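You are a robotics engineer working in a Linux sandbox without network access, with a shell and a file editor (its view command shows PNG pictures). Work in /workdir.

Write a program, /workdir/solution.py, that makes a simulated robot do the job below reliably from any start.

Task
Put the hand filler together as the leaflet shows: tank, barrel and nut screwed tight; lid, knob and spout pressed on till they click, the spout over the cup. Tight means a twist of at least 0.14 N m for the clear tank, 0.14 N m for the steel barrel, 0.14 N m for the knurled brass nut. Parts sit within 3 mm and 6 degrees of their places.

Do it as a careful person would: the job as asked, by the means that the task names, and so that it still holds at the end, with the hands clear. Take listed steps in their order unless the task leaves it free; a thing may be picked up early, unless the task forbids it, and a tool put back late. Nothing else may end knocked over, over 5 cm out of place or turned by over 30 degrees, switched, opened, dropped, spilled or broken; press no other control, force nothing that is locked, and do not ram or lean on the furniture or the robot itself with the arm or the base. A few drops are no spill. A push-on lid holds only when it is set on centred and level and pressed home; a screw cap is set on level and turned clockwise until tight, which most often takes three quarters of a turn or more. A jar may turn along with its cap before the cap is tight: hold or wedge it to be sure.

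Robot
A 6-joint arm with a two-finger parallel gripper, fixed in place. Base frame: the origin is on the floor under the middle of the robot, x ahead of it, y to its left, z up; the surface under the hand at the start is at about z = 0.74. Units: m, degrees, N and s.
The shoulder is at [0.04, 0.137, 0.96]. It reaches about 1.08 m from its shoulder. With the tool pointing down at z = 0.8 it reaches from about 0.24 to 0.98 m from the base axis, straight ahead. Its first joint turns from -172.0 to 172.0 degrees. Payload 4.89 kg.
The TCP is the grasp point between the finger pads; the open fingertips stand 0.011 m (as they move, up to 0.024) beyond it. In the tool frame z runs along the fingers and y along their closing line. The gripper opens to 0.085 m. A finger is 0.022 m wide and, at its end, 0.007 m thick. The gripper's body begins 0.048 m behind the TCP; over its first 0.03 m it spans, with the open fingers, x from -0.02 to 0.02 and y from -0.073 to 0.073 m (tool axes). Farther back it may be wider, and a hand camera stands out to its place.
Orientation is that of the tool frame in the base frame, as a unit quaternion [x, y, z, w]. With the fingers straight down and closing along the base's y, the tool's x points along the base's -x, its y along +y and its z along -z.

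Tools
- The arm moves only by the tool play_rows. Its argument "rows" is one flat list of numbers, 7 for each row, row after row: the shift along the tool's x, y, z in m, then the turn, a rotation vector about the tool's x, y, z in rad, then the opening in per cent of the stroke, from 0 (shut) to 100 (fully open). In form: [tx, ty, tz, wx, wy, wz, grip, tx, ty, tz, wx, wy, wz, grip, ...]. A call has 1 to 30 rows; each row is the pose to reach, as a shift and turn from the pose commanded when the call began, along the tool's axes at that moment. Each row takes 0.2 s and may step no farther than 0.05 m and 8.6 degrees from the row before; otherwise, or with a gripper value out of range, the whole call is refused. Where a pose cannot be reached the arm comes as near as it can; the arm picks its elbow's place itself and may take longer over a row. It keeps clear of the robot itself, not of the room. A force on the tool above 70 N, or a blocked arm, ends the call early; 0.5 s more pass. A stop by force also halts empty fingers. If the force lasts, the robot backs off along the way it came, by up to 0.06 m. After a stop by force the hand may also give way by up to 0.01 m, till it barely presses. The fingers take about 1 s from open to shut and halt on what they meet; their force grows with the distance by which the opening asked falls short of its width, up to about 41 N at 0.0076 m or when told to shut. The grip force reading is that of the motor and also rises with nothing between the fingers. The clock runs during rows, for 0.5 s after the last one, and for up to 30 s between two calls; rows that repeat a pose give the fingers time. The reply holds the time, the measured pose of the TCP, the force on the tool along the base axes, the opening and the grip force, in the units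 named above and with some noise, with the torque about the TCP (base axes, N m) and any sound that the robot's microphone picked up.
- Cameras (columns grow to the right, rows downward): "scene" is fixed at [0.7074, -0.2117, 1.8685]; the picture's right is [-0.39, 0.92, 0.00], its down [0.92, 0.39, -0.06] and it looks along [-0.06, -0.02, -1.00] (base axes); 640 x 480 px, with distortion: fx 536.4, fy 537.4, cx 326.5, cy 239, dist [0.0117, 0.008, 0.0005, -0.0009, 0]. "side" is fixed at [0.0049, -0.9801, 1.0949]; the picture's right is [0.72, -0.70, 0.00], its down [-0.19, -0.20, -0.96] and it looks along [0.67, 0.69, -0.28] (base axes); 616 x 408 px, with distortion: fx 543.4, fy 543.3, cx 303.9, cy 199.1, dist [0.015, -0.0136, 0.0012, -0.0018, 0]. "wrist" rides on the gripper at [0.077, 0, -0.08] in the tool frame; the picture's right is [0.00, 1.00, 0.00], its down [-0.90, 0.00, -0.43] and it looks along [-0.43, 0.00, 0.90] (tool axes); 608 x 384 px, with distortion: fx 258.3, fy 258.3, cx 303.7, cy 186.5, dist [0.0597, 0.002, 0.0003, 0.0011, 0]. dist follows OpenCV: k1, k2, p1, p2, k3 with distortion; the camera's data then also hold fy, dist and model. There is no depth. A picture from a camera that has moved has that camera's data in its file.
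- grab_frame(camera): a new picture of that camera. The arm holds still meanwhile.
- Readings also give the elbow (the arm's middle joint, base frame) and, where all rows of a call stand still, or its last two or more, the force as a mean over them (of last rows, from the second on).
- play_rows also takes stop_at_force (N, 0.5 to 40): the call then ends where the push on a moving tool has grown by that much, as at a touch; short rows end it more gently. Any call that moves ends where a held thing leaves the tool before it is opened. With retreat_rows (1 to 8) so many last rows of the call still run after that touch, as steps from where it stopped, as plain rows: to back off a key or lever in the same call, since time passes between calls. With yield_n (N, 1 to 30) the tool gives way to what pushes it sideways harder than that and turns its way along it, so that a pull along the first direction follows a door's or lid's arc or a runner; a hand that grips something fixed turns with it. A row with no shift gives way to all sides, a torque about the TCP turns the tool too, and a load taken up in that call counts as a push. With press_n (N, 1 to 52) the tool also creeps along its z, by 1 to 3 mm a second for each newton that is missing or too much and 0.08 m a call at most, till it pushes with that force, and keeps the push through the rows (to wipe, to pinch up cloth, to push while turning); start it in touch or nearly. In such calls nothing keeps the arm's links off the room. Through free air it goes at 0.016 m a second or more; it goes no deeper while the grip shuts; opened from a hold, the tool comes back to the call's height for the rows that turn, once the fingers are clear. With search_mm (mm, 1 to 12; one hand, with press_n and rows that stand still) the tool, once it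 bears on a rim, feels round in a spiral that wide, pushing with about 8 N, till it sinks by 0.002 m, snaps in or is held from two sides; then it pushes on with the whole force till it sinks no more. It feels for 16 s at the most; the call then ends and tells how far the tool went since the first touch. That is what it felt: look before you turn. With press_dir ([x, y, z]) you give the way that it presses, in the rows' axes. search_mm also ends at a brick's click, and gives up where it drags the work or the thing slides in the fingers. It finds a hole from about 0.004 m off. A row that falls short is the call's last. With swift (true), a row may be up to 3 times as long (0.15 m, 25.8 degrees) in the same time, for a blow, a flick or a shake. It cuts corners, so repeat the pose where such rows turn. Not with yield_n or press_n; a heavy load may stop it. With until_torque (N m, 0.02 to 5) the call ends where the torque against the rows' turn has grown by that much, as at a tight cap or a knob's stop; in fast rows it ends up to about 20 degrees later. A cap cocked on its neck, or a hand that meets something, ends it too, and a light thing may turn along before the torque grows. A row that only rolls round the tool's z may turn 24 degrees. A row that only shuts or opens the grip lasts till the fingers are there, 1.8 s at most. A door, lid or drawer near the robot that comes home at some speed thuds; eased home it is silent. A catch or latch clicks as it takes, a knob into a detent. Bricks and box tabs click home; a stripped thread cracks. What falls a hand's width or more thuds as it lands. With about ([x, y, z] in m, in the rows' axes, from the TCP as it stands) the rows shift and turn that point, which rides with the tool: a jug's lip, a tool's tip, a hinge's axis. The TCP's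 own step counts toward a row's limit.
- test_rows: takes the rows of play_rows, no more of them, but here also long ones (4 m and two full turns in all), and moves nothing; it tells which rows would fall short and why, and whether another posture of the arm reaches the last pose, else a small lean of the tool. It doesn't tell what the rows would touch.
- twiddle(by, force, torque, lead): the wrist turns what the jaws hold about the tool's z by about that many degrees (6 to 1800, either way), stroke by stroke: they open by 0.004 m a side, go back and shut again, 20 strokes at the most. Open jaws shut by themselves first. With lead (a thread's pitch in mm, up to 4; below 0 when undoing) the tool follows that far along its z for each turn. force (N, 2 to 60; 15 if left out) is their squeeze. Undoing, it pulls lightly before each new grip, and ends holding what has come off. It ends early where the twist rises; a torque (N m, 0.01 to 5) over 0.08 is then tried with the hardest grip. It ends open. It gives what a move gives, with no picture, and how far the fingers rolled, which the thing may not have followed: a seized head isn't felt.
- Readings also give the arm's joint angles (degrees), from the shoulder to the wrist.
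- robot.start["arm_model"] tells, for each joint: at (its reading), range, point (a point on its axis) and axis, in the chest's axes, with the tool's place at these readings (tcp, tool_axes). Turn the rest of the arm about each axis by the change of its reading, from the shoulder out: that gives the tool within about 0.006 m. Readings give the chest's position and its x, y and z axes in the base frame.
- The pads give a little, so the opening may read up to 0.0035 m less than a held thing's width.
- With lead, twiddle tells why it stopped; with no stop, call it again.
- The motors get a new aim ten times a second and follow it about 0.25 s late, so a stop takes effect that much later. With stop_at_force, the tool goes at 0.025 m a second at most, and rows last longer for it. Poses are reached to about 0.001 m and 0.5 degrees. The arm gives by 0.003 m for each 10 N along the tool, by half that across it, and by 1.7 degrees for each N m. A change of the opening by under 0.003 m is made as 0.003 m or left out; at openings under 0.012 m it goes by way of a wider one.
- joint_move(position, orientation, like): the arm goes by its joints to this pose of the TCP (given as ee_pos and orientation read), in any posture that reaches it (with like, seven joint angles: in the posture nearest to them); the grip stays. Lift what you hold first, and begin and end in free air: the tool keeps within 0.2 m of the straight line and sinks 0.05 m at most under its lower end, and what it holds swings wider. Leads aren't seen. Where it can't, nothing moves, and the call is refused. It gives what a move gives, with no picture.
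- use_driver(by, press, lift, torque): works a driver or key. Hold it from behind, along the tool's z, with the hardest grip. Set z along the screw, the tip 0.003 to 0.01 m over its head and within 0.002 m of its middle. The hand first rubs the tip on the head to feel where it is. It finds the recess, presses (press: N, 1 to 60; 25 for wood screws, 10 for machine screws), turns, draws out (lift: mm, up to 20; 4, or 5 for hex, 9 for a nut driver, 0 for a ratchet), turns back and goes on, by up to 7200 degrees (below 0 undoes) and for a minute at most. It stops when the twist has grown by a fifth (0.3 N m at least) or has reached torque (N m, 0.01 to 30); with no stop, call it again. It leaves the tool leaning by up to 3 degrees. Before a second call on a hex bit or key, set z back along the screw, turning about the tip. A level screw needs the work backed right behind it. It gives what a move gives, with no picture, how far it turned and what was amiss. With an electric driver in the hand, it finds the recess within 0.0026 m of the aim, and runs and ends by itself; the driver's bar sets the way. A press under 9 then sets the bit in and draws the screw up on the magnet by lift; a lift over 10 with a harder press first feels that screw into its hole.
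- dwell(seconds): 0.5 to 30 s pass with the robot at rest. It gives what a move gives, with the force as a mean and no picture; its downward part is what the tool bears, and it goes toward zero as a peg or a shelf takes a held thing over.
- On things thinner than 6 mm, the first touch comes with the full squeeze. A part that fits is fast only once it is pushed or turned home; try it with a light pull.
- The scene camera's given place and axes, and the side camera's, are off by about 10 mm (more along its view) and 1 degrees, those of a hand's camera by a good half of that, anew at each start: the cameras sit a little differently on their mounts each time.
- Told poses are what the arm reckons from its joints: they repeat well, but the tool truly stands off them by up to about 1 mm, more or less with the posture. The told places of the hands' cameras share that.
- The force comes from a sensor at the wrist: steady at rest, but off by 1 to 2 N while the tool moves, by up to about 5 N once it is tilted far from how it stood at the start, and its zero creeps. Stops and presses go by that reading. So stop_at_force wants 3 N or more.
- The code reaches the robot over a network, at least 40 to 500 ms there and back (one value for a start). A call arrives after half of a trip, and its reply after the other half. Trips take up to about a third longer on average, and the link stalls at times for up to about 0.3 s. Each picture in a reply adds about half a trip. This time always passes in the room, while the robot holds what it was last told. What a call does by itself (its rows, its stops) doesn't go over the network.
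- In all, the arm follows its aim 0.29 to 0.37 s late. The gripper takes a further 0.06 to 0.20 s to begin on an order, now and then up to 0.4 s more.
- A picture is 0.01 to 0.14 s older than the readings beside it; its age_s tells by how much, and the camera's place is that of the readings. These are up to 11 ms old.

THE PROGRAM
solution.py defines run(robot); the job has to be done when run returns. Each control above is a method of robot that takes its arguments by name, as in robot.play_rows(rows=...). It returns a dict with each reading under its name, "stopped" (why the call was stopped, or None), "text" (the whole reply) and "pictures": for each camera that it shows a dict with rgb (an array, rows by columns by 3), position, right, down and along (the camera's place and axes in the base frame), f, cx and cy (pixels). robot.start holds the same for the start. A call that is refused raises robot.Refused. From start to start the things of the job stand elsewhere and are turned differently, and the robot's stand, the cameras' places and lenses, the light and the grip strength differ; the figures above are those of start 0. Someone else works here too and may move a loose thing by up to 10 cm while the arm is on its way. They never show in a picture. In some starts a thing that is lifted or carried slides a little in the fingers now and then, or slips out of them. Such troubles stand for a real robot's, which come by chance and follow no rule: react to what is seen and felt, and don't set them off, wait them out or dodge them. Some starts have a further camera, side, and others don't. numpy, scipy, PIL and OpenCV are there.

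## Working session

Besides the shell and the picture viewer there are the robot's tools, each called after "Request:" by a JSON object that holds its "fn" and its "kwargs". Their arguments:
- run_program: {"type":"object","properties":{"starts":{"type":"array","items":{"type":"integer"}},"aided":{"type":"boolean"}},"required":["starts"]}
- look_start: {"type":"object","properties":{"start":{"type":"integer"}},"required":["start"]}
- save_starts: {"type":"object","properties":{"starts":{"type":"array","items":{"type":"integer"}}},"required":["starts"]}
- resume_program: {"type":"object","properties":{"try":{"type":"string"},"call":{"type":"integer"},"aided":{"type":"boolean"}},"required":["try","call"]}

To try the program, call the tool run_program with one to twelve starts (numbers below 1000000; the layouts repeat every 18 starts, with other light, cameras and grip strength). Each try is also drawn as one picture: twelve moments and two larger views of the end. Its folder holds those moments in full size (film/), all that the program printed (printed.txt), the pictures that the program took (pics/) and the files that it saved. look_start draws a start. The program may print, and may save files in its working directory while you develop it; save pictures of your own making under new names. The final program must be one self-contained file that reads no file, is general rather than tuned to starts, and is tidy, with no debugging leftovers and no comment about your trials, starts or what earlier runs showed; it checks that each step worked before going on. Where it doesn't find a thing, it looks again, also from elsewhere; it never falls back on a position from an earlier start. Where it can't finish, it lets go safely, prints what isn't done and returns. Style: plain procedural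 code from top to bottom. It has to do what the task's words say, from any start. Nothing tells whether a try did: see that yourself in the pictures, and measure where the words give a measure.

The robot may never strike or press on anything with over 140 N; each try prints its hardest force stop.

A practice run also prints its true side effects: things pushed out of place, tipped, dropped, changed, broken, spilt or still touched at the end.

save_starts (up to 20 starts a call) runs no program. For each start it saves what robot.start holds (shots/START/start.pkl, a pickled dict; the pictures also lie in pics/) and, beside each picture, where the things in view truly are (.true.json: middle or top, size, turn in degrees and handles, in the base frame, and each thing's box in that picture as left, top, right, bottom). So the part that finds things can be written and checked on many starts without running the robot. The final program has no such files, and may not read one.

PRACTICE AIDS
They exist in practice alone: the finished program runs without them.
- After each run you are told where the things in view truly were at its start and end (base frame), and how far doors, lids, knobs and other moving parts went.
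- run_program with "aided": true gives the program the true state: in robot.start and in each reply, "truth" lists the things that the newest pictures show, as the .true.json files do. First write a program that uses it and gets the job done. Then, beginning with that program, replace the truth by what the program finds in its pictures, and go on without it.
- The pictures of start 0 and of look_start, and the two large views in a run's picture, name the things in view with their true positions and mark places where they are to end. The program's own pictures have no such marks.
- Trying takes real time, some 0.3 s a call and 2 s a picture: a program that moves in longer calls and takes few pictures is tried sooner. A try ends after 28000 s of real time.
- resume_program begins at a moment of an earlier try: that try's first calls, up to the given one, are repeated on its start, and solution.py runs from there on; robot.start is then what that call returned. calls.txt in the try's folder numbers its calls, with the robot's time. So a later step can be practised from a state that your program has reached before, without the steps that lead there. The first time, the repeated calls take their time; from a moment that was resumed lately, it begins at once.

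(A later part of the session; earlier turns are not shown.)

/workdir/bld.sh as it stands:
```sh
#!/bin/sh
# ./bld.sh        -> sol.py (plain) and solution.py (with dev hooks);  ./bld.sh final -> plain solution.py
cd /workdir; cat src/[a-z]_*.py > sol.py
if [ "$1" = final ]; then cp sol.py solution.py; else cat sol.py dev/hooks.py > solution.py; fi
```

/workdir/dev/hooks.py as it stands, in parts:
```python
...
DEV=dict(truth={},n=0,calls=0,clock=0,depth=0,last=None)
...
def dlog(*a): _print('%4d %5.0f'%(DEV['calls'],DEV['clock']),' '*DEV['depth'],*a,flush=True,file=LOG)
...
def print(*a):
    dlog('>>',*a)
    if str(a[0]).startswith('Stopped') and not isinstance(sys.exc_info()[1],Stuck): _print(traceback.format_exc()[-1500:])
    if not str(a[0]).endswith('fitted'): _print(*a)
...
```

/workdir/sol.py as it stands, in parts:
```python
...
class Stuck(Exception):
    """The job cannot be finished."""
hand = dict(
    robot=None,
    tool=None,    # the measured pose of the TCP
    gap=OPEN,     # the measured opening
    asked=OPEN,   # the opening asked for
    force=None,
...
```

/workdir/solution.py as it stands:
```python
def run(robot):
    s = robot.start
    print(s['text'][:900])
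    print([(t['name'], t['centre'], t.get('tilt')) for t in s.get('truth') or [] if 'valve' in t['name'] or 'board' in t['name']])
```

Request:
{"fn": "resume_program", "kwargs": {"try": "033_start217", "call": 75, "aided": true}}

```text
start 217: the program ran to its end; ended at 170 s after 0 calls; force stops 1, the hardest at 92 N; side effects: fp valve yellow is still touched; picture: runs/034_start217/film.png
truly, at the start (base frame, m): filler foot middle [0.305, 0.541, 0.766], turned 73.0 degrees; yellow valve middle [0.073, 0.425, 0.749], turned 112.0 degrees; blue valve middle [0.579, 0.424, 0.749], turned 87.0 degrees; green strainer middle [0.073, 0.684, 0.776], turned -42.0 degrees; brass spring middle [0.632, 0.577, 0.761], turned -126.0 degrees; piston middle [0.625, 0.668, 0.789], turned 0.0 degrees; red stop ring middle [0.512, 0.536, 0.752], turned 89.0 degrees; orange drip cup middle [0.104, 0.582, 0.764], turned -122.0 degrees; clear tank middle [-0.011, 0.768, 0.766], turned -92.0 degrees; black tank lid middle [0.015, 0.555, 0.759], turned 74.0 degrees; steel barrel middle [0.691, 0.697, 0.762], turned 169.0 degrees; knurled brass nut middle [0.648, 0.499, 0.754], turned 136.0 degrees; black palm knob middle [0.681, 0.371, 0.751], turned -110.0 degrees; white spout middle [0.747, 0.795, 0.75], turned 54.0 degrees
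truly, at the end (base frame, m): filler foot middle [0.305, 0.541, 0.766], turned 73.0 degrees; yellow valve middle [0.113, 0.452, 0.749], turned 119.0 degrees; blue valve middle [0.3, 0.618, 0.792], turned 54.0 degrees; green strainer middle [0.105, 0.708, 0.776], turned -38.0 degrees; brass spring middle [0.632, 0.577, 0.761], turned -126.0 degrees; piston middle [0.625, 0.668, 0.789], turned 0.0 degrees; red stop ring middle [0.512, 0.536, 0.752], turned 89.0 degrees; orange drip cup middle [0.141, 0.607, 0.764], turned -120.0 degrees; clear tank middle [-0.011, 0.768, 0.766], turned -92.0 degrees; black tank lid middle [0.053, 0.578, 0.759], turned 76.0 degrees; steel barrel middle [0.691, 0.697, 0.762], turned 169.0 degrees; knurled brass nut middle [0.648, 0.499, 0.754], turned 136.0 degrees; black palm knob middle [0.681, 0.371, 0.751], turned -110.0 degrees; white spout middle [0.747, 0.795, 0.75], turned 54.0 degrees; filler parts board middle [0.053, 0.606, 0.749], turned 1.0 degrees; hand filler leaflet middle [0.266, 0.856, 0.873], turned -1.0 degrees
clock: 170.3
ee_pos: [0.1003, 0.4534, 0.7722]
orientation: [-0.306, 0.913, -0.07, 0.259]
force: [-1.4, -1.3, 4.9]
wrist_torque: [0.0, 0.12, 0.03]
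finger_gap: 0.0149
grasp_force: 24.1
joint angles: [83.7, 27.6, 0.0, 132.1, 165.6, 120.7, 45.0]
elbow: [0.0751, 0.197, 1.337]
joints allow a turn about the tool's z of: [130.0, -220.0]
chest position: [0.0009, 0.0011, 0.9601]
chest axes: [[1.0, -0.0005, -0.0008], [0.0005, 1.0, -0.0009], [0.0008, 0.0009, 1.0]]
stops so far: 1, the hardest at 92 N
stopped in row 9: the force on the tool passed its limit at 92 N (the readings are from after the stop); the commanded pose is now the measured one
[('yellow valve', [0.113, 0.453, 0.748], 72), ('blue valve', [0.3, 0.618, 0.792], 0), ('filler parts board', [0.053, 0.606, 0.749], 0)]
```

```bash
cd /workdir; ./bld.sh; cat > dev/trace.py <<'E'

# ---- DEV: log every path, stop after a part
_play=play
def play(path,**o):
    a=hand['tool'].copy()
    try: return _play(path,**o)
    finally:
        P=np.array(path); e=np.linalg.norm(hand['tool'][:3,3]-P[-1][:3,3])*1000
        pickle.dump(dict(a=a,path=P,b=hand['tool'],world=world,hand={k:v for k,v in hand.items() if k!='robot'},text=DEV['last']['text']),open('p%03d.pkl'%DEV['calls'],'wb'))
        dlog('play n=%d z %.0f min %.0f end %.0f got %.0f miss %.1f'%(len(P),a[2,3]*1e3,P[:,2,3].min()*1e3,P[-1,2,3]*1e3,hand['tool'][2,3]*1e3,e),DEV['last'].get('joint angles'))
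_fp=fit_part
def fit_part(n):
    if n=='barrel': raise Stuck('dev stop')
    _fp(n)
E
cat dev/trace.py >> solution.py
```

```text
(no output)
```

Request:
{"fn": "run_program", "kwargs": {"starts": [217], "aided": true}}

```text
start 217: the program ran to its end; ended at 156 s after 70 calls; force stops 0; side effects: none; picture: runs/035_start217/film.png
truly, at the start (base frame, m): filler foot middle [0.305, 0.541, 0.766], turned 73.0 degrees; yellow valve middle [0.073, 0.425, 0.749], turned 112.0 degrees; blue valve middle [0.579, 0.424, 0.749], turned 87.0 degrees; green strainer middle [0.073, 0.684, 0.776], turned -42.0 degrees; brass spring middle [0.632, 0.577, 0.761], turned -126.0 degrees; piston middle [0.625, 0.668, 0.789], turned 0.0 degrees; red stop ring middle [0.512, 0.536, 0.752], turned 89.0 degrees; orange drip cup middle [0.104, 0.582, 0.764], turned -122.0 degrees; clear tank middle [-0.011, 0.768, 0.766], turned -92.0 degrees; black tank lid middle [0.015, 0.555, 0.759], turned 74.0 degrees; steel barrel middle [0.691, 0.697, 0.762], turned 169.0 degrees; knurled brass nut middle [0.648, 0.499, 0.754], turned 136.0 degrees; black palm knob middle [0.681, 0.371, 0.751], turned -110.0 degrees; white spout middle [0.747, 0.795, 0.75], turned 54.0 degrees
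truly, at the end (base frame, m): filler foot middle [0.305, 0.541, 0.766], turned 73.0 degrees; yellow valve middle [0.258, 0.48, 0.792], turned 79.0 degrees; blue valve middle [0.3, 0.618, 0.792], turned 61.0 degrees; green strainer middle [0.073, 0.684, 0.776], turned -42.0 degrees; brass spring middle [0.632, 0.577, 0.761], turned -126.0 degrees; piston middle [0.625, 0.668, 0.789], turned 0.0 degrees; red stop ring middle [0.512, 0.536, 0.752], turned 89.0 degrees; orange drip cup middle [0.104, 0.582, 0.764], turned -122.0 degrees; clear tank middle [-0.011, 0.768, 0.766], turned -92.0 degrees; black tank lid middle [0.015, 0.555, 0.759], turned 74.0 degrees; steel barrel middle [0.691, 0.697, 0.762], turned 169.0 degrees; knurled brass nut middle [0.648, 0.499, 0.754], turned 136.0 degrees; black palm knob middle [0.681, 0.371, 0.751], turned -110.0 degrees; white spout middle [0.747, 0.795, 0.75], turned 54.0 degrees; filler parts board middle [0.015, 0.583, 0.749], turned 0.0 degrees; hand filler leaflet middle [0.266, 0.856, 0.873], turned -1.0 degrees
Stopped: dev stop. Not done: barrel, tank, spring, strainer, piston, lid, nut, ring, knob, cup, spout
END calls 70 clock 156.3 cpu 69 fitted 2
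```

```bash
cd /workdir; d=$(ls -d runs/*_start217 | tail -1); echo $d; awk '$1>=68 && $1<=80' $d/log.txt | cut -c1-200; grep "find_fixture" $d/log.txt | cut -c1-100
```

```text
runs/035_start217
  68   153   play n=22 z 869 min 868 end 869 got 869 miss 0.5 [50.7, 15.7, 0.0, 114.4, 126.3, 86.4, -136.8]
  69   153   check foot 0.50 shift [-0.5 -0.1 -0.2] err [0.4 0.2 0.2]
  69   153   study -> yellow valve 0.43 err [0.5 0.4 1.4] lean 0/0 v26 
  69   153   locate -> off seat [ 0.2 -0.7  0.9] 
  69   153  >> yellow valve: fitted
  69   153  >> Stopped: dev stop. Not done: barrel, tank, spring, strainer, piston, lid, nut, ring, knob, cup, spout
  70   156  play n=4 z 869 min 889 end 929 got 930 miss 0.5 [50.7, 10.6, 0.0, 110.2, 117.0, 86.4, -136.8]
  70   156  >> END calls 70 clock 156.3 cpu 69 fitted 2
   2     4  find_fixture -> foot 0.56 err [-8.2 -0.   0. ] 
   4     6  find_fixture -> foot 0.56 err [-8.3 -1.5 -0. ] 
  20    23  find_fixture -> leaflet 0.41  
  29    42  find_fixture -> leaflet 0.65 err [ -2.1 -93.6   0. ] 
  29    42  find_fixture -> parts board 0.55 err [-0.5  0.   0. ] (6s)
  29    42  find_fixture -> fittings board 0.55  (8s)
```

```bash
cd /workdir; cat res.py; cat > solution.py <<'E'
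def run(robot):
    s = robot.start
    print(s['text'][:900])
    print([(t['name'], t['centre'], t.get('tilt')) for t in s.get('truth') or [] if 'valve' in t['name'] or 'board' in t['name']])
E
```

```text
"""res.py RUNPREFIX vN [extra.py] : solution.py that resumes just after picture N of that run; prints the call number"""
import sys,glob,pickle,base64,os
d=glob.glob('/workdir/runs/%s*'%sys.argv[1])[0]; v=pickle.load(open('%s/v%03d.pkl'%(d,int(sys.argv[2])),'rb'))
os.system('./bld.sh')
st=base64.b64encode(pickle.dumps({k:v[k] for k in ('world','held','hold','gap','call')})).decode()
open('solution.py','a').write('''
import base64
def get_bearings(start):
    st=pickle.loads(base64.b64decode(%r)); world.update(st['world']); DEV['calls']=st['call']
    hand.update(held=st['held'],hold=st['hold'],width=st['gap'],asked=0 if st['held'] else st['gap'])
    note(hand['robot'].dwell(seconds=0.5)); extra()
def extra(): pass
_fp=fit_part
def fit_part(n):
    if n not in world['fitted']: _fp(n)
_note=note
def note(r): return _note(r) if 'ee_pos' in r else r
'''%st+(open(sys.argv[3]).read() if len(sys.argv)>3 else ''))
print(os.path.basename(d),'call',v['call'],'fitted',v['world']['fitted'],'held',v['held'])
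```

Request:
{"fn": "resume_program", "kwargs": {"try": "033_start217", "call": 74, "aided": true}}

```text
start 217: the program ran to its end; ended at 168 s after 0 calls; force stops 0; side effects: fp valve yellow is still touched; picture: runs/036_start217/film.png
truly, at the start (base frame, m): filler foot middle [0.305, 0.541, 0.766], turned 73.0 degrees; yellow valve middle [0.073, 0.425, 0.749], turned 112.0 degrees; blue valve middle [0.579, 0.424, 0.749], turned 87.0 degrees; green strainer middle [0.073, 0.684, 0.776], turned -42.0 degrees; brass spring middle [0.632, 0.577, 0.761], turned -126.0 degrees; piston middle [0.625, 0.668, 0.789], turned 0.0 degrees; red stop ring middle [0.512, 0.536, 0.752], turned 89.0 degrees; orange drip cup middle [0.104, 0.582, 0.764], turned -122.0 degrees; clear tank middle [-0.011, 0.768, 0.766], turned -92.0 degrees; black tank lid middle [0.015, 0.555, 0.759], turned 74.0 degrees; steel barrel middle [0.691, 0.697, 0.762], turned 169.0 degrees; knurled brass nut middle [0.648, 0.499, 0.754], turned 136.0 degrees; black palm knob middle [0.681, 0.371, 0.751], turned -110.0 degrees; white spout middle [0.747, 0.795, 0.75], turned 54.0 degrees
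truly, at the end (base frame, m): filler foot middle [0.305, 0.541, 0.766], turned 73.0 degrees; yellow valve middle [0.022, 0.392, 0.792], turned 123.0 degrees; blue valve middle [0.3, 0.618, 0.792], turned 54.0 degrees; green strainer middle [0.073, 0.684, 0.776], turned -42.0 degrees; brass spring middle [0.632, 0.577, 0.761], turned -126.0 degrees; piston middle [0.625, 0.668, 0.789], turned 0.0 degrees; red stop ring middle [0.512, 0.536, 0.752], turned 89.0 degrees; orange drip cup middle [0.104, 0.582, 0.764], turned -122.0 degrees; clear tank middle [-0.011, 0.768, 0.766], turned -92.0 degrees; black tank lid middle [0.015, 0.555, 0.759], turned 74.0 degrees; steel barrel middle [0.691, 0.697, 0.762], turned 169.0 degrees; knurled brass nut middle [0.648, 0.499, 0.754], turned 136.0 degrees; black palm knob middle [0.681, 0.371, 0.751], turned -110.0 degrees; white spout middle [0.747, 0.795, 0.75], turned 54.0 degrees; filler parts board middle [0.015, 0.583, 0.749], turned 0.0 degrees
clock: 168.1
ee_pos: [0.0072, 0.3824, 0.8123]
orientation: [-0.265, 0.885, 0.112, 0.366]
force: [-0.1, 1.0, -1.1]
wrist_torque: [-0.02, -0.01, -0.07]
finger_gap: 0.0149
grasp_force: 24.1
joint angles: [101.5, 27.1, 0.0, 148.1, 195.9, 130.8, 60.3]
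elbow: [0.0151, 0.188, 1.339]
joints allow a turn about the tool's z of: [110.0, -230.0]
chest position: [0.0001, -0.0001, 0.96]
chest axes: [[1.0, 0.0, 0.0], [0.0, 1.0, 0.0], [0.0, 0.0, 1.0]]
[('yellow valve', [0.022, 0.392, 0.792], 90), ('blue valve', [0.3, 0.618, 0.792], 0), ('filler parts board', [0.015, 0.583, 0.749], 0)]
```

```bash
cd /workdir && cp dev/final_v1.py solution.py && wc -l src/*.py
```

```text
  264 src/a_geometry.py
   89 src/b_things.py
  220 src/c_vision.py
  283 src/d_finding.py
  271 src/e_planning.py
  116 src/f_motion.py
  453 src/g_job.py
 1696 total
```

```bash
cd /workdir && cat src/a_geometry.py src/b_things.py src/e_planning.py
```

```text
"""Puts the hand filler together, part by part, in the order of its leaflet.

Every thing is found by fitting its outline to pictures of the wrist camera. Every grasp and path is
checked against those fitted shapes, and every step by the fingers' gap, the force, sound or a new look.
Shapes are written down in millimetres; everything else is in metres, and poses are 4 x 4 matrices.
"""
from itertools import product

import cv2
import numpy as np
from scipy import ndimage
from scipy.optimize import least_squares
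from scipy.spatial.transform import Rotation

MM = 0.001
TABLE = 0.74
UP = np.array([0.0, 0.0, 1.0])


# ---------------------------------------------------------------- poses

def unit(v):
    return v / np.maximum(np.linalg.norm(v, axis=-1, keepdims=True), 1e-12)


def pose(p=(0, 0, 0), R=np.eye(3)):
    T = np.eye(4)
    T[:3, :3], T[:3, 3] = R, p
    return T


def nudge(d):
    """The pose of a shift d[:3] and a rotation vector d[3:]."""
    return pose(d[:3], cv2.Rodrigues(np.array(d[3:6], float))[0])


def spin(degrees, axis=2):
    """The pose of a turn about x, y or z."""
    return nudge(np.eye(6)[3 + axis] * np.radians(degrees))


def put(T, X):
    """The points X of a frame, given in the frame in which that one has the pose (or the poses) T."""
    return X @ np.swapaxes(T[..., :3, :3], -1, -2) + (T[:3, 3] if T.ndim == 2 else T[..., None, :3, 3])


def inv(T):
    return pose(-T[:3, :3].T @ T[:3, 3], T[:3, :3].T)


def shifted(T, d):
    T = T.copy()
    T[..., :3, 3] += d
    return T


def angle(a, b):
    """The angle between directions, in degrees."""
    return np.degrees(np.arccos(np.clip((unit(a) * unit(b)).sum(-1), -1, 1)))


def bearing(p):
    """Direction and distance of a place from the arm's first joint."""
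    x, y = p[..., 0] - BASE[0], p[..., 1] - BASE[1]
    return np.degrees(np.arctan2(y, x)), np.hypot(x, y)


def place_at(azimuth, reach):
    """The place on the table that has this bearing."""
    a = np.radians(azimuth)
    return np.array([BASE[0] + reach * np.cos(a), BASE[1] + reach * np.sin(a), TABLE])


def lattice(half, step):
    """Offsets on a grid that reaches half[k] to either side along each axis."""
    axes = [np.arange(-round(h / step), round(h / step) + 1) * step for h in half]
    return np.stack(np.meshgrid(*axes, indexing='ij'), -1).reshape(-1, 3)


# ---------------------------------------------------------------- the arm

BASE = np.array([0.06, 0.0, 0.96])  # where the first two joint axes cross
UPPER, FORE, SIDE, WRIST, HAND = 0.425, 0.392, 0.134, 0.0998, 0.2421  # the lengths of the links
LOW, HIGH = np.radians([[-106, -15, 10, -62, 33, -168], [168, 110, 148, 262, 147, 168]])  # the joint ranges in use
DOWN = spin(180, 1)
CAMERA = pose((0.077, 0, -0.08)) @ spin(-25.5, 1) @ spin(90)


def arm_points(q):
    """Elbow, end of the forearm and the two wrist crossings, for rows of joint angles."""
    pitch = q[:, 1] + q[:, 2] - q[:, 3]
    zero = 0 * pitch
    elbow = UPPER * np.c_[np.sin(q[:, 1]), zero, np.cos(q[:, 1])]
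    fore = elbow + FORE * np.c_[np.sin(q[:, 1] + q[:, 2]), zero, np.cos(q[:, 1] + q[:, 2])]
    first = fore + [0, SIDE, 0]
    second = first + WRIST * np.c_[np.cos(pitch), zero, -np.sin(pitch)]
    swing = Rotation.from_euler('z', q[:, :1]).as_matrix()
    return BASE + np.stack([elbow, fore, first, second], 1) @ swing.transpose(0, 2, 1)


def forward(q):
    """Tool poses for rows of joint angles."""
    wrist = np.c_[q[:, 1] + q[:, 2] - q[:, 3], np.pi / 2 - q[:, 4], -q[:, 5]]
    T = np.tile(np.eye(4), (len(q), 1, 1))
    T[:, :3, :3] = (Rotation.from_euler('z', q[:, :1]) * Rotation.from_euler('YXZ', wrist)).as_matrix() @ DOWN[:3, :3]
    T[:, :3, 3] = arm_points(q)[:, 3] + HAND * T[:, :3, 2]
    return T


def inverse(T):
    """Joint angles for tool poses, and whether each lies within the joints' ranges."""
    T = T.reshape(-1, 4, 4)
    W = T[:, :3, 3] - HAND * T[:, :3, 2] - BASE
    rho = np.maximum(np.hypot(W[:, 0], W[:, 1]), SIDE + 1e-6)
    q1 = np.arctan2(W[:, 1], W[:, 0]) - np.arcsin(SIDE / rho)
    M = Rotation.from_euler('z', -q1[:, None]).as_matrix() @ T[:, :3, :3] @ DOWN[:3, :3]
    pitch = np.arctan2(M[:, 0, 2], M[:, 2, 2])
    x, z = np.sqrt(rho ** 2 - SIDE ** 2) - WRIST * np.cos(pitch), W[:, 2] + WRIST * np.sin(pitch)
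    q3 = np.arccos(np.clip((x * x + z * z - UPPER ** 2 - FORE ** 2) / (2 * UPPER * FORE), -1, 1))
    q2 = np.arctan2(x, z) - np.arctan2(FORE * np.sin(q3), UPPER + FORE * np.cos(q3))
    q5, q6 = np.pi / 2 + np.arcsin(np.clip(M[:, 1, 2], -1, 1)), -np.arctan2(M[:, 1, 0], M[:, 1, 1])
    q = np.c_[q1, q2, q3, q2 + q3 - pitch, q5, q6]
    return q, np.all((q > LOW) & (q < HIGH), axis=1)


def tip_reach(gap):
    """How far the fingertips stand beyond the TCP at this opening."""
    return np.sqrt(0.0575 ** 2 - (gap / 2 - 0.0055) ** 2) - 0.033


def facing(yaw, pitch=0, roll=0):
    """The tool pointing down, with its camera toward the robot at yaw 0 and straight down at pitch 25.5."""
    return spin(yaw) @ spin(pitch, 1) @ spin(roll, 0) @ DOWN


def hand_balls(gap):
    """Fingers, linkage, palm and camera as balls (x, y, z, radius) in the tool frame."""
    y, z = gap / 2 / MM, tip_reach(gap) / MM
    finger = [(x, y + 3.6, z - s, 3.6) for x in (-7.4, -2.5, 2.5, 7.4) for s in (3.6, 8.5, 14, 20, 27, 34)]
    finger += [(x, y + t, z - 0.7, 0.7) for x in (-10.3, 0, 10.3) for t in (0.7, 6.3)]
    finger += [(x, y + t, z - s, r) for x in (-6, 6)
               for t, s, r in ((7, 20, 6.5), (8.5, 29, 8), (11, 38, 10), (14, 48, 13))]
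    lean = np.radians(33) - np.arcsin((y - 5.5) / 57.5)
    outer_link = np.array([[30.6 + 32 * np.cos(lean), -83.5 + 32 * np.sin(lean)], [y + 25, z - 51]])
    inner_link = np.array([[15, -78], [y + 10, z - 48]])
    finger += [(x, *([1 - k, k] @ outer_link), 11) for x in (-6, 6) for k in (0, 0.33, 0.67, 1)]
    finger += [(x, *([1 - k, k] @ inner_link), 11) for x in (-10, 10) for k in (0.2, 0.6)]
    finger += [(0, 38, -85, 22)]
    body = [(0, 0, -103, 42), (0, 0, -135, 46), (0, 0, -175, 48), (0, 0, -210, 50), (-38, 0, -112, 26),
            (54, 0, -106, 16), (82, 0, -91, 26)]
    return np.array(finger + [(x, -y, z, r) for x, y, z, r in finger] + body) * MM


# ---------------------------------------------------------------- solids

def lathe(profile, rings=None, at=np.eye(4), bore=0, contrast=0.08):
    """A turned solid: its (radius, height) corners, and those of them that show as circles."""
    profile = np.array(profile, float) * MM
    rings = profile[profile[:, 0] > 0] if rings is None else np.array(rings, float).reshape(-1, 2) * MM
    points, ways = [np.zeros((0, 3))], [np.zeros((0, 3))]
    for k, (r, z) in enumerate(rings):
        a = np.linspace(0, 2 * np.pi, int(np.clip(r * 2 * np.pi / 0.0015, 24, 72)), endpoint=False) + k
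        points.append(np.c_[r * np.cos(a), r * np.sin(a), 0 * a + z])
        ways.append(np.c_[-np.sin(a), np.cos(a), 0 * a])
    walls = [(max(r0, r1), z0, z1) for (r0, z0), (r1, z1) in zip(profile, profile[1:]) if z1 - z0 > 0.9 * MM]
    levels = np.vstack([np.linspace(a, b, int(abs(b[1] - a[1]) / 0.015) + 2) for a, b in zip(profile, profile[1:])])
    surface = [(r * np.cos(a), r * np.sin(a), z) for r, z in levels for a in np.arange(12) * np.pi / 6]
    return dict(T=at, profile=profile, walls=walls, bore=bore * MM, points=np.vstack(points), ways=np.vstack(ways),
                skin=np.unique(surface, axis=0), contrast=contrast)


def tube(start, axis, length, r):
    return lathe([(0, 0), (r, 0), (r, length), (0, length)], [], pose(np.array(start) * MM) @ axis)


def block(x0, x1, y0, y1, z0, z1, step=3, at=np.eye(4)):
    """A box with sample points, step apart, on its upper and upright edges."""
    low, high = np.array([[x0, y0, z0], [x1, y1, z1]]) * MM
    half = (high - low) / 2
    points, ways = [], []
    for k in range(3):
        t = np.linspace(-1, 1, int(2 * half[k] / MM / step) + 2)[1:-1]
        for a, b in ((-1, -1), (-1, 1), (1, -1), (1, 1)):
            edge = np.roll(np.c_[t, 0 * t + a, 0 * t + b], k, axis=1)
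            edge = edge[edge[:, 2] > -1]
            points.append(edge * half)
            ways.append(0 * edge + np.eye(3)[k])
    return dict(T=at @ pose((low + high) / 2), half=half, points=np.vstack(points), ways=np.vstack(ways),
                skin=lattice((1, 1, 1), 1) * half, contrast=0.08)


def standing(body, T):
    """The solids of a body that stands at T."""
    return [dict(solid, T=T @ solid['T']) for solid in body]


def skin(body):
    """Points spread over the surface of a body."""
    return np.vstack([put(solid['T'], solid['skin']) for solid in body])


def beyond(*excess):
    """Signed distance from a box, given by how much a point exceeds its half sizes."""
    return np.sqrt(sum(np.maximum(e, 0) ** 2 for e in excess)) + np.minimum(np.maximum.reduce(excess), 0)


def distance(solid, X):
    """Signed distance of the points X from a solid."""
    x, y, z = np.moveaxis(put(inv(solid['T']), X), -1, 0)
    if 'half' in solid:
        return beyond(*(np.abs(c) - h for c, h in zip((x, y, z), solid['half'])))
    rho = np.hypot(x, y)
    inside = solid['bore'] - rho if solid['bore'] else -1.0
    return np.minimum.reduce([beyond(np.maximum(rho - r, inside), np.maximum(z0 - z, z - z1))
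                              for r, z0, z1 in solid['walls']])


def hidden(solid, X, eye):
    """Which of the points X the solid hides from the eye."""
    T = inv(solid['T'])
    a = put(T, X)
    d = unit(put(T, eye) - a)
    if 'half' in solid:
        d, h = np.where(np.abs(d) < 1e-9, 1e-9, d), solid['half'] - 1e-4
        t0, t1 = (-h - a) / d, (h - a) / d
        return np.maximum(np.minimum(t0, t1).max(1), 0) < np.maximum(t0, t1).min(1)
    (r0, z0), (r1, z1) = solid['profile'][:-1].T, solid['profile'][1:].T
    dz = np.where(np.abs(z1 - z0) < 1e-6, 1e-6, z1 - z0)
    u, v = r0 + (r1 - r0) / dz * (a[:, 2:] - z0), (r1 - r0) / dz * d[:, 2:]
    A = d[:, :1] ** 2 + d[:, 1:2] ** 2 - v * v + 1e-12
    B = a[:, :1] * d[:, :1] + a[:, 1:2] * d[:, 1:2] - u * v
    square = B * B - A * (a[:, :1] ** 2 + a[:, 1:2] ** 2 - u * u)
    t = (-B + np.sqrt(np.maximum(square, 0)) * np.array([-1, 1])[:, None, None]) / A
    s = (a[:, 2:] + t * d[:, 2:] - z0) / dz
    return ((square > 0) & (t > 0.8 * MM) & (s >= 0) & (s <= 1)).any((0, 2))


def covered(others, X, eye):
    """The share of the points X that other solids hide from the eye."""
    return np.any([hidden(solid, X, eye) for solid in others], axis=0).mean()


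def outline(body, eye):
    """Points and directions of the edges of a body that can be seen from the eye."""
    points, ways = [], []
    for solid in body:
        X, D = [solid['points']], [solid['ways']]
        e = put(inv(solid['T']), eye)
        corners = solid.get('profile', [])
        for (r0, z0), (r1, z1) in zip(corners, corners[1:]):
            c = (r0 + (r1 - r0) / (z1 - z0) * (e[2] - z0)) / (np.hypot(e[0], e[1]) + 1e-9) if z1 - z0 > 2 * MM else 1
            if abs(c) < 0.97:
                t = np.linspace(0, 1, int((z1 - z0) / 0.0015) + 3)[1:-1, None]
                for a in np.arctan2(e[1], e[0]) + np.arccos(c) * np.array([-1, 1]):
                    u, v = np.array([[r0 * np.cos(a), r0 * np.sin(a), z0], [r1 * np.cos(a), r1 * np.sin(a), z1]])
                    X.append(u + t * (v - u))
                    D.append(0 * t + unit(v - u))
        points.append(put(solid['T'], np.vstack(X)))
        ways.append(np.vstack(D) @ solid['T'][:3, :3].T)
    X, D = np.vstack(points), np.vstack(ways)
    for solid in body:
        seen = ~hidden(solid, X, eye)
        X, D = X[seen], D[seen]
    return X, D


# ---------------------------------------------------------------- the things of the job

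def boss(x, y, z, r, height, hole=0):
    corners = [(r, 0), (r, height), (hole, height), (hole, 0)]
    return lathe(corners, corners[:3 if hole else 2], pose(np.array([x, y, z]) * MM))


def circle(x, y, z, r):
    return lathe([(r, -1), (r, 0)], [(r, 0)], pose(np.array([x, y, z]) * MM))


def holder(x, y, half, top, hole):
    return [block(x - half, x + half, y - half, y + half, 6, top), circle(x, y, top, hole)]


TRAY = [block(-130, 130, -140, 140, 0, 6, 999),
        block(-130, -126, -140, 140, 0, 10, 8), block(126, 130, -140, 140, 0, 10, 8),
        block(-130, 130, -140, -136, 0, 10, 8), block(-130, 130, 136, 140, 0, 10, 8)]
LEAN = spin(-28, 0)
SHADE = block(-216, 216, -3, 150, 0, 310, 999, LEAN)  # the leaflet with a margin, and the space that it hides
PISTON_HOLDER = np.array([0, 85, 8]) * MM

FIXTURES = {
    'foot': [block(-110, 110, -70, 70, 0, 11), block(-100, 100, 3, 53, 11, 42), boss(-72, 28, 42, 13, 10, 5.4),
             boss(0, 28, 42, 10.2, 10, 5.4), boss(72, 28, 42, 9.3, 10, 5.5), circle(72, -34, 11, 17.8)],
    'parts board': TRAY + [boss(-65, 70, 6, 13.7, 7)] + holder(70, -85, 17, 18, 5.5),
    'fittings board': (TRAY + [boss(-80, 85, 6, 11, 7), boss(80, 85, 6, 9.5, 7)] + holder(0, 85, 18, 30, 9.8)
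                       + holder(-80, 0, 17, 18, 9) + holder(-80, -85, 17, 18, 5.5)),
    'leaflet': [block(-210, 210, 0, 2, 1, 298, 6, LEAN), block(-210, 210, -1, 0, 0, 1, 6)],
}


def part(body, seat, mouth, holds, tint, shade, fastening='set', round_=True, either_end=False, top=None):
    """The description of a part.

    seat: its bottom in the foot's frame; mouth: the height of its bottom where it first meets its seat;
    holds: the (radius, from, to) bands that the fingers may take; tint and shade: its colour and brightness;
    fastening: whether it is set in, let sink out of the fingers' reach, pressed on or screwed on;
    top: the tint and shade of its upper end, for a part whose sides mirror the table when it stands."""
    outer = skin(body)
    height = outer[:, 2].max()
    return dict(body=body, seat=np.array(seat) * MM, mouth=mouth * MM, holds=np.array(holds) * MM, tint=tint,
                shade=shade, fastening=fastening, round=round_, either_end=either_end, top=top,
                grey=np.hypot(*tint) < 0.2, skin=outer, height=height, middle=UP * height / 2,
                radius=np.hypot(outer[:, 0], outer[:, 1]).max())


VALVE = [lathe([(0, 0), (4.1, 0), (5.1, 1.2), (5.1, 8.7), (7.5, 8.7), (7.5, 18.7), (2.7, 18.7), (2.7, 15), (0, 15)],
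               [(4.1, 0), (7.5, 8.7), (7.5, 18.7), (2.7, 18.7)])]
BARREL = [lathe([(0, 10), (11.5, 10), (13, 0), (16.5, 0), (16.5, 16), (15.5, 16), (15.5, 67), (12.9, 67), (12.7, 77),
                 (9.7, 77), (9.7, 14), (0, 14)],
                [(13, 0), (16.5, 0), (16.3, 16), (15.3, 67), (12.5, 77), (9.7, 77)], contrast=0.06)]
TANK = [lathe([(0, 20), (14, 20), (15, 0), (18.7, 0), (18.7, 12), (26, 24), (26, 85), (23.2, 85), (23.2, 25), (0, 25)],
              [(18.7, 0), (18.7, 12), (26, 40), (26, 55), (26, 70), (26, 85), (23.2, 85)], bore=23.2, contrast=0.035)]
SPRING = [lathe([(0, 0), (8.3, 0), (8.3, 30), (0, 30)], [(8.3, 0), (8.3, 30)])]
STRAINER = [lathe([(0, 0), (22.5, 0), (22.5, 4.4), (19.5, 4.4), (19.5, 2), (5.8, 2), (5.8, 59.5), (0, 59.5)],
< truncated lines 323-348 >
...68, [(18.8, 0.5, 15.5)], (1.12, 0.18), (0.3, 1.4), 'screw'),
    'ring': part(RING, (0, 28, 125), 168, [(12, 0.5, 11.5)], (1.15, -0.47), (0.2, 0.9), either_end=True),
    'knob': part(KNOB, (0, 28, 156), 168, [(16.7, 0.5, 21)], (0.01, 0.02), (0.15, 0.52), 'press'),
    'cup': part(CUP, (72, -34, 7), 11, [(20, 29, 36), (17.5, 1, 10)], (1.6, -0.2), (0.15, 1.0)),
    'spout': part(SPOUT, (72, 28, 42), 62, [(15, 1, 44)], (0.05, 0.025), (1.0, 2), 'press', round_=False),
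}


# ---------------------------------------------------------------- planning

OPEN = 0.085
ARM_RADII = np.array([0.075, 0.065, 0.065, 0.06, 0.055, 0.055])
STAND = standing([tube((0, 0, 0), np.eye(4), 820, 270)], pose(BASE * [1, 1, 0]))
APPROACH, LIFT = 0.04, 0.045  # the straight ways to a grasp and up from it
SLANTS = (0, 12, 24, 35, 45, 55, 70, 90, 110, 125, 135, 145, 160)  # angles between the fingers and a part's axis


def room(X, radii, obstacles):
    """For each row of balls, how far it is from the table and the obstacles, up to 4 cm."""
    shape, X = X.shape[:-1], X.reshape(-1, 3)
    radii = np.broadcast_to(radii, shape).ravel()
    free = np.minimum(X[:, 2] - TABLE - radii, 0.04)
    low, high = X.T - radii - 0.04, X.T + radii + 0.04
    for solid in obstacles:
        outer = put(solid['T'], solid['skin'])
        near = np.flatnonzero(low[2] < outer[:, 2].max())
        for k in (0, 1):
            near = near[(low[k, near] < outer[:, k].max()) & (high[k, near] > outer[:, k].min())]
        if len(near):
            free[near] = np.minimum(free[near], distance(solid, X[near]) - radii[near])
    return free.reshape(shape).min(-1)


def clearance(T, gap, obstacles, load=np.zeros((0, 3))):
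    """How far the hand, the points that it carries and the arm keep off everything; -1 out of reach."""
    q, reached = inverse(T)
    balls = np.vstack([hand_balls(gap), np.c_[load, np.zeros(len(load))]])
    X, arm = put(T, balls[:, :3]), arm_points(q)
    arm = np.concatenate([arm, arm[:, :1] + np.array([[0.4], [0.7]]) * (arm[:, 1:2] - arm[:, :1])], 1)
    free = np.minimum(room(X, balls[:, 3], obstacles), room(arm, ARM_RADII, obstacles + STAND) - 0.005)
    if world['edge'] is not None:
        big = balls[:, 3] > 0.02
        walls = np.c_[on_table(X[:, big], True) - balls[big, 3], on_table(arm[:, 1:4], True) - ARM_RADII[1:4]]
        free = np.minimum(free, walls.min(1) + 0.01)
    return np.where(reached, free, -1)


def effort(a, b):
    """How far the joints turn between tool poses, in degrees, with the last one counting less."""
    return (np.degrees(np.abs(inverse(a)[0] - inverse(b)[0])) * [1, 1, 1, 1, 1, 0.4]).max(1)


def joint_line(a, b, step):
    """Tool poses from a to b along a line of the joints, no more than step and 6 degrees apart."""
    qa, qb = inverse(np.array([a, b]))[0]
    fine = forward(np.linspace(qa, qb, 41))
    turn = Rotation.from_matrix(fine[1:, :3, :3] @ fine[:-1, :3, :3].transpose(0, 2, 1)).magnitude().max()
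    n = int(40 * max(np.linalg.norm(np.diff(fine[:, :3, 3], axis=0), axis=1).max() / step, np.degrees(turn) / 6)) + 1
    path = forward(np.linspace(qa, qb, n + 1))[1:]
    path[-1] = b
    return path


def route(start, goal, gap, obstacles, load, step):
    """The lowest path that keeps well off everything, or None. It rests a moment at each corner."""
    ends = np.array([start, goal])
    at_ends = clearance(ends, gap, obstacles, load)
    options = []
    for rise in (None, 0.0, 0.03, 0.06, 0.1, 0.15, 0.22):
        for inward in (0, 0.07, 0.16):
            vias = ends.copy()
            if rise is not None:
                vias[:, 2, 3] = ends[:, 2, 3].max() + rise
            vias[:, :2, 3] -= inward * unit(ends[:, :2, 3] - BASE[:2])
            if not inverse(vias)[1].all() and (rise is not None or inward):
                continue
            corners = [start] + [T for T, end in zip(vias, ends) if np.abs(T - end).max() > 0.002] + [goal]
            legs = [joint_line(a, b, step) for a, b in zip(corners, corners[1:])]
            path = np.vstack([np.vstack([leg, leg[-1:]]) for leg in legs])[:-1]
            between = np.vstack([joint_line(a, b, 0.008) for a, b in zip(corners, corners[1:])])
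            away = np.linalg.norm(between[:, None, :2, 3] - ends[:, :2, 3], axis=2)
            wanted = np.minimum((at_ends + 0.3 * away).min(1), 0.025) - 0.002
            free = clearance(between, gap, obstacles, load)
            lack = (wanted - free).max()
            if lack <= 0:
                return path
            if (free > np.minimum(wanted, 0.004)).all():
                options.append((lack, path))
    return min(options, key=lambda option: option[0])[1] if options else None


def viewpoint(start, X, without, other=None, slant=30):
    """A tool pose from which the camera has a clear, close view of the points X, unlike that from the other eye."""
    p = X.mean(0)
    ways = [(yaw, pitch, roll, far) for yaw in range(-150, 151, 30) for pitch in (-35, -20, -5, 10, 25)
            for roll in (-20, 0, 20) for far in (0.17, 0.21, 0.27)]
    T = np.array([aimed(p, bearing(p)[0] + yaw, pitch, roll, far) for yaw, pitch, roll, far in ways])
    eyes = put(T, CAMERA[None, :3, 3])[:, 0]
    cost = (0.008 * effort(T, start) + np.abs(ways) @ [0, 0.005, 0.01, 10] + 0.03 * np.abs(angle(eyes - p, UP) - slant)
            + (0 if other is None else 0.08 * np.maximum(45 - angle(eyes - p, other - p), 0)))
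    cost[clearance(T, OPEN, solids()) < 0.022] = np.inf
    others = solids_near(p, 0.15, without)
    best = np.inf, None
    for k in np.argsort(cost)[:120]:
        if cost[k] < best[0]:
            best = min(best, (cost[k] + 5 * covered(others, X, eyes[k]) + 3 * shunned(T[k]), T[k]), key=lambda b: b[0])
    return best[1]


def aimed(p, yaw, pitch, roll, far):
    """The tool pose at which the camera looks at p from so far off."""
    T = facing(yaw, pitch, roll)
    return shifted(T, p - put(T @ CAMERA, UP * far))


def shunned(T):
    """How often tool poses much like these have failed before."""
    differences = [np.abs(T - S) for S in world['shunned']]
    return sum((np.linalg.norm(D[..., :3, 3], axis=-1) < 0.03) & (D[..., :3, :3].max((-1, -2)) < 0.3)
               for D in differences)


def side_grips(P, r, z0, z1):
    """Ways to hold a part across a band of radius r that reaches from z0 to z1."""
    line, tip = np.arange(z0, z1, 0.5 * MM)[:, None] * UP, tip_reach(2 * r)
    heights = np.linspace(z0 + 3 * MM, z1 - 3 * MM, min(int((z1 - z0) / 0.004) + 1, 6))
    ways = []
    for slant in np.unique(np.r_[SLANTS, -np.array(SLANTS), 180]):
        for z, across, depth in product(heights, (-6, 0, 6) if slant % 180 else (0,), (2, 3.5, 5, 8, 12)):
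            G = pose(UP * z) @ spin(slant, 1) @ DOWN @ pose((across * MM, 0, depth * MM - tip))
            X = put(inv(G), line)
            touch = (np.abs(X[:, 0]) < 0.0105) & (X[:, 2] < tip - 0.5 * MM) & (X[:, 2] > tip - 0.025)
            if touch.sum() >= 10:
                inside = put(inv(G), P['skin'])
                deep = tip - inside[np.abs(inside[:, 0]) < 0.02, 2].min(initial=tip)
                merit = 20 * (1 - np.exp(-touch.sum() / 20)) - 300 * abs(X[touch, 0].mean()) - 100 * (r + deep)
                ways.append((G, (2 * r, abs(slant), abs(line[touch, 2].mean() - P['height'] / 2), merit)))
    return ways


def grips(name):
    """All ways to hold a part: the tool's poses in its frame, and the width, slant, lever and merit of each."""
    P = PARTS[name]
    if 'grips' not in P:
        ways = [way for band in P['holds'] for way in side_grips(P, *band)]
        by_its_ends = pose(P['middle']) @ spin(90, 1) @ DOWN @ spin(90)
        for depth in (-2, 1, 4, 8) if P['height'] < OPEN - 0.006 else ():
            G = by_its_ends @ pose(UP * (depth * MM - tip_reach(P['height'])))
            ways.append((G, (P['height'], 90, 0, 0.5 * depth - 8)))
        P['grips'] = [np.array(column) for column in zip(*ways)]
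    return P['grips']


def worth(free, least=1.2 * MM):
    """The merit of a clearance."""
    return np.where(free > least, -14 * np.exp(-np.abs(free) / 0.002), -np.inf)


def strain(tilt):
    """What it costs to lean the hand by so many degrees."""
    return 0.07 * tilt + 0.002 * tilt ** 2


def best_placing(name, G, width, targets, obstacles, seated):
    """Of the target poses of a part held at G, the one that suits the arm best, and its merit."""
    P = PARTS[name]
    if P['round']:
        targets = np.vstack([targets, targets @ spin(180)])
    T = targets @ G
    tilt = angle(T[:, :3, 2], -UP)
    q, reached = inverse(T)
    merit = -strain(tilt) - 0.02 * np.degrees(np.abs(q[:, 5]) + np.abs(q[:, 4] - np.pi / 2)) - 20 * shunned(T)
    keep = reached & (tilt < 62) & inverse(shifted(T, UP * (P['mouth'] - P['seat'][2] + 0.02 if seated else LIFT)))[1]
    if not keep.any():
        return None, -np.inf
    targets, T, merit = targets[keep], T[keep], merit[keep]
    free = clearance(T, width, obstacles)
    if seated and P['fastening'] == 'screw':
        free[:] = np.minimum(free, clearance(T, min(width + 0.02, OPEN), obstacles)).min()
    elif free.max() > MM:
        for back in (0, APPROACH):
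            free = np.minimum(free, clearance(T @ pose(-UP * back), width + 0.006, obstacles))
    merit = merit + worth(free)
    return targets[merit.argmax()], merit.max()


def best_opening(T, width, obstacles):
    """For each grasp, the opening with which the fingers get there most freely, and that freedom."""
    gaps = np.minimum(width + np.array([0.015, 0.01, 0.006]), OPEN)
    way = (T[:, None] @ np.array([pose(-UP * back) for back in (0, 0.008, 0.018, 0.029, APPROACH)])).reshape(-1, 4, 4)
    free = np.array([clearance(way, gap, obstacles).reshape(len(T), -1).min(1) for gap in gaps])
    return gaps[free.argmax(0)], free.max(0)


def plan_move(name, targets, steepest=180, seated=False, least=1.2 * MM):
    """A grasp with which a part can be taken from where it lies to one of the target poses, or None."""
    P, A = PARTS[name], world['parts'][name]
    holds, figures = grips(name)
    able = (figures[:, 1] <= steepest) & (np.abs(figures[:, 1] - angle(targets[0, :3, 2], UP)) < 62)
    holds, (width, slant, lever, merit) = holds[able], figures[able].T
    level = np.degrees(np.arctan2(A[2, 1], A[2, 0]))
    ends = (A, turned_over(name, A))[:1 + P['either_end']]
    frames = np.array([end @ spin(roll + sign * level) for end, sign in zip(ends, (1, -1))
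                       for roll in range(0, 360, 10)])
    T = (frames[:, None] @ holds).reshape(-1, 4, 4)
    hold = np.arange(len(T)) % len(holds)
    tilt, slope = angle(T[:, :3, 2], -UP), np.abs(T[:, 2, 1])
    merit = merit[hold] - 150 * lever[hold] * np.hypot(*A[:2, 2]) - strain(tilt) - 10 * slope
    kept = np.flatnonzero((tilt < 62) & (slope < 0.7))
    q, reached = inverse(T[kept])
    merit[kept] -= 0.015 * np.degrees(np.abs(q[:, 5])) + 20 * shunned(T[kept])
    kept = kept[reached & inverse(shifted(T[kept], UP * LIFT))[1]]
    bound = merit - strain(np.abs(slant[hold] - angle(targets[0, :3, 2], UP)))
    kept = kept[np.argsort(-bound[kept])]
    others, own = solids((name,)), standing(P['body'], A)
    best, placings = dict(merit=-np.inf), {}
    for batch in np.array_split(kept, len(kept) // 200 + 1):
        for w in np.unique(width):
            some = batch[(width[hold[batch]] == w) & (bound[batch] > best['merit'] + 2)]
            if len(some):
                balls = hand_balls(w)
                some = some[room(put(T[some], balls[:, :3]), balls[:, 3], own) > -0.6 * MM]
            if len(some):
                shut = clearance(T[some], w, others)
                some, shut = some[shut > least], shut[shut > least]
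            if not len(some):
                continue
            gaps, free = best_opening(T[some], w, others + own)
            gains = worth(np.minimum(free, shut), least)
            for k, gap, gain in sorted(zip(some, gaps, gains), key=lambda c: -bound[c[0]] - c[2]):
                if bound[k] + gain > best['merit'] + 2:
                    G, key = (holds[hold[k]], hold[k]) if P['round'] else (inv(A) @ T[k], k)
                    if key not in placings:
                        placings[key] = best_placing(name, G, w, targets, others, seated)
                    if merit[k] + gain + placings[key][1] > best['merit']:
                        best = dict(merit=merit[k] + gain + placings[key][1], part=T[k] @ inv(G), hold=G, gap=gap,
                                    width=w, target=placings[key][0])
    return best if 'hold' in best else None


def plan_fitting(name):
    """A grasp that takes a standing part straight to its seat, or None."""
    P, lean = PARTS[name], angle(world['parts'][name][:3, 2], UP)
    if (min(lean, 180 - lean) if P['either_end'] else lean) > 8:
        return None
    release = shifted(seat_of(name), UP * (P['mouth'] - P['seat'][2] - 0.014) * (P['fastening'] == 'sink'))
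    targets = np.array([release @ spin(yaw) for yaw in (range(0, 180, 15) if P['round'] else (0,))])
    return plan_move(name, targets, 0 if P['fastening'] == 'screw' else 12, True)


def free_spot(name):
    """A place on the bare table, within easy reach and well away from everything."""
    azimuth = bearing(world['fixtures']['foot'][:3, 3])[0]
    X = np.array([place_at(azimuth + a, r) for a in range(-52, 53, 4) for r in np.arange(0.4, 0.72, 0.02)])
    free = np.minimum.reduce([distance(solid, X + UP * 0.01) for solid in solids((name,))] + [on_table(X) - 0.02])
    trip = np.linalg.norm(X - world['parts'][name][:3, 3], axis=1)
    return X[np.argmax(np.minimum(free, 0.13) - 0.06 * trip - 0.2 * np.abs(bearing(X)[1] - 0.55))]


def plan_standing(name):
    """A grasp that stands a part up on a free spot or, failing that, lets it settle there in a handier way."""
    P, A, spot = PARTS[name], world['parts'][name], pose(free_spot(name))
    upright = np.array([spot @ spin(yaw) for yaw in range(0, 180 if P['round'] else 360, 15)])
    in_the_open = not solids_near(put(A, P['middle']), P['radius'] + 0.04, (name,))
    plan = plan_move(name, upright, 55) or (plan_move(name, upright, 55, least=0) if in_the_open else None)
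    squat, inverted = P['radius'] > 0.9 * P['height'], A[2, 2] < -0.75
    falls_upright = [touching_down(name, spin(30, 1))] * int(squat)
    lying = [turn for turn in resting(name) if abs(turn[2, 2]) < 0.5][-1 if P['round'] else 0:]
    on_edge, falls_over = ([touching_down(name, spin(lean, 1))] * int(inverted) for lean in (90, 120))
    as_it_lies = [touching_down(name, pose(R=A[:3, :3]))] * int(not in_the_open)
    crosswise = bearing(spot[:3, 3])[0] + np.array([-120, -105, -90, -70, 70, 90, 105, 120])
    for least in (1.2 * MM, -0.5 * MM):
        for turns in (falls_upright, lying, on_edge, falls_over, as_it_lies):
            if turns and not plan:
                targets = np.array([spot @ spin(yaw) @ T for T in turns for yaw in crosswise])
                plan = plan_move(name, targets, least=least)
    return plan
```

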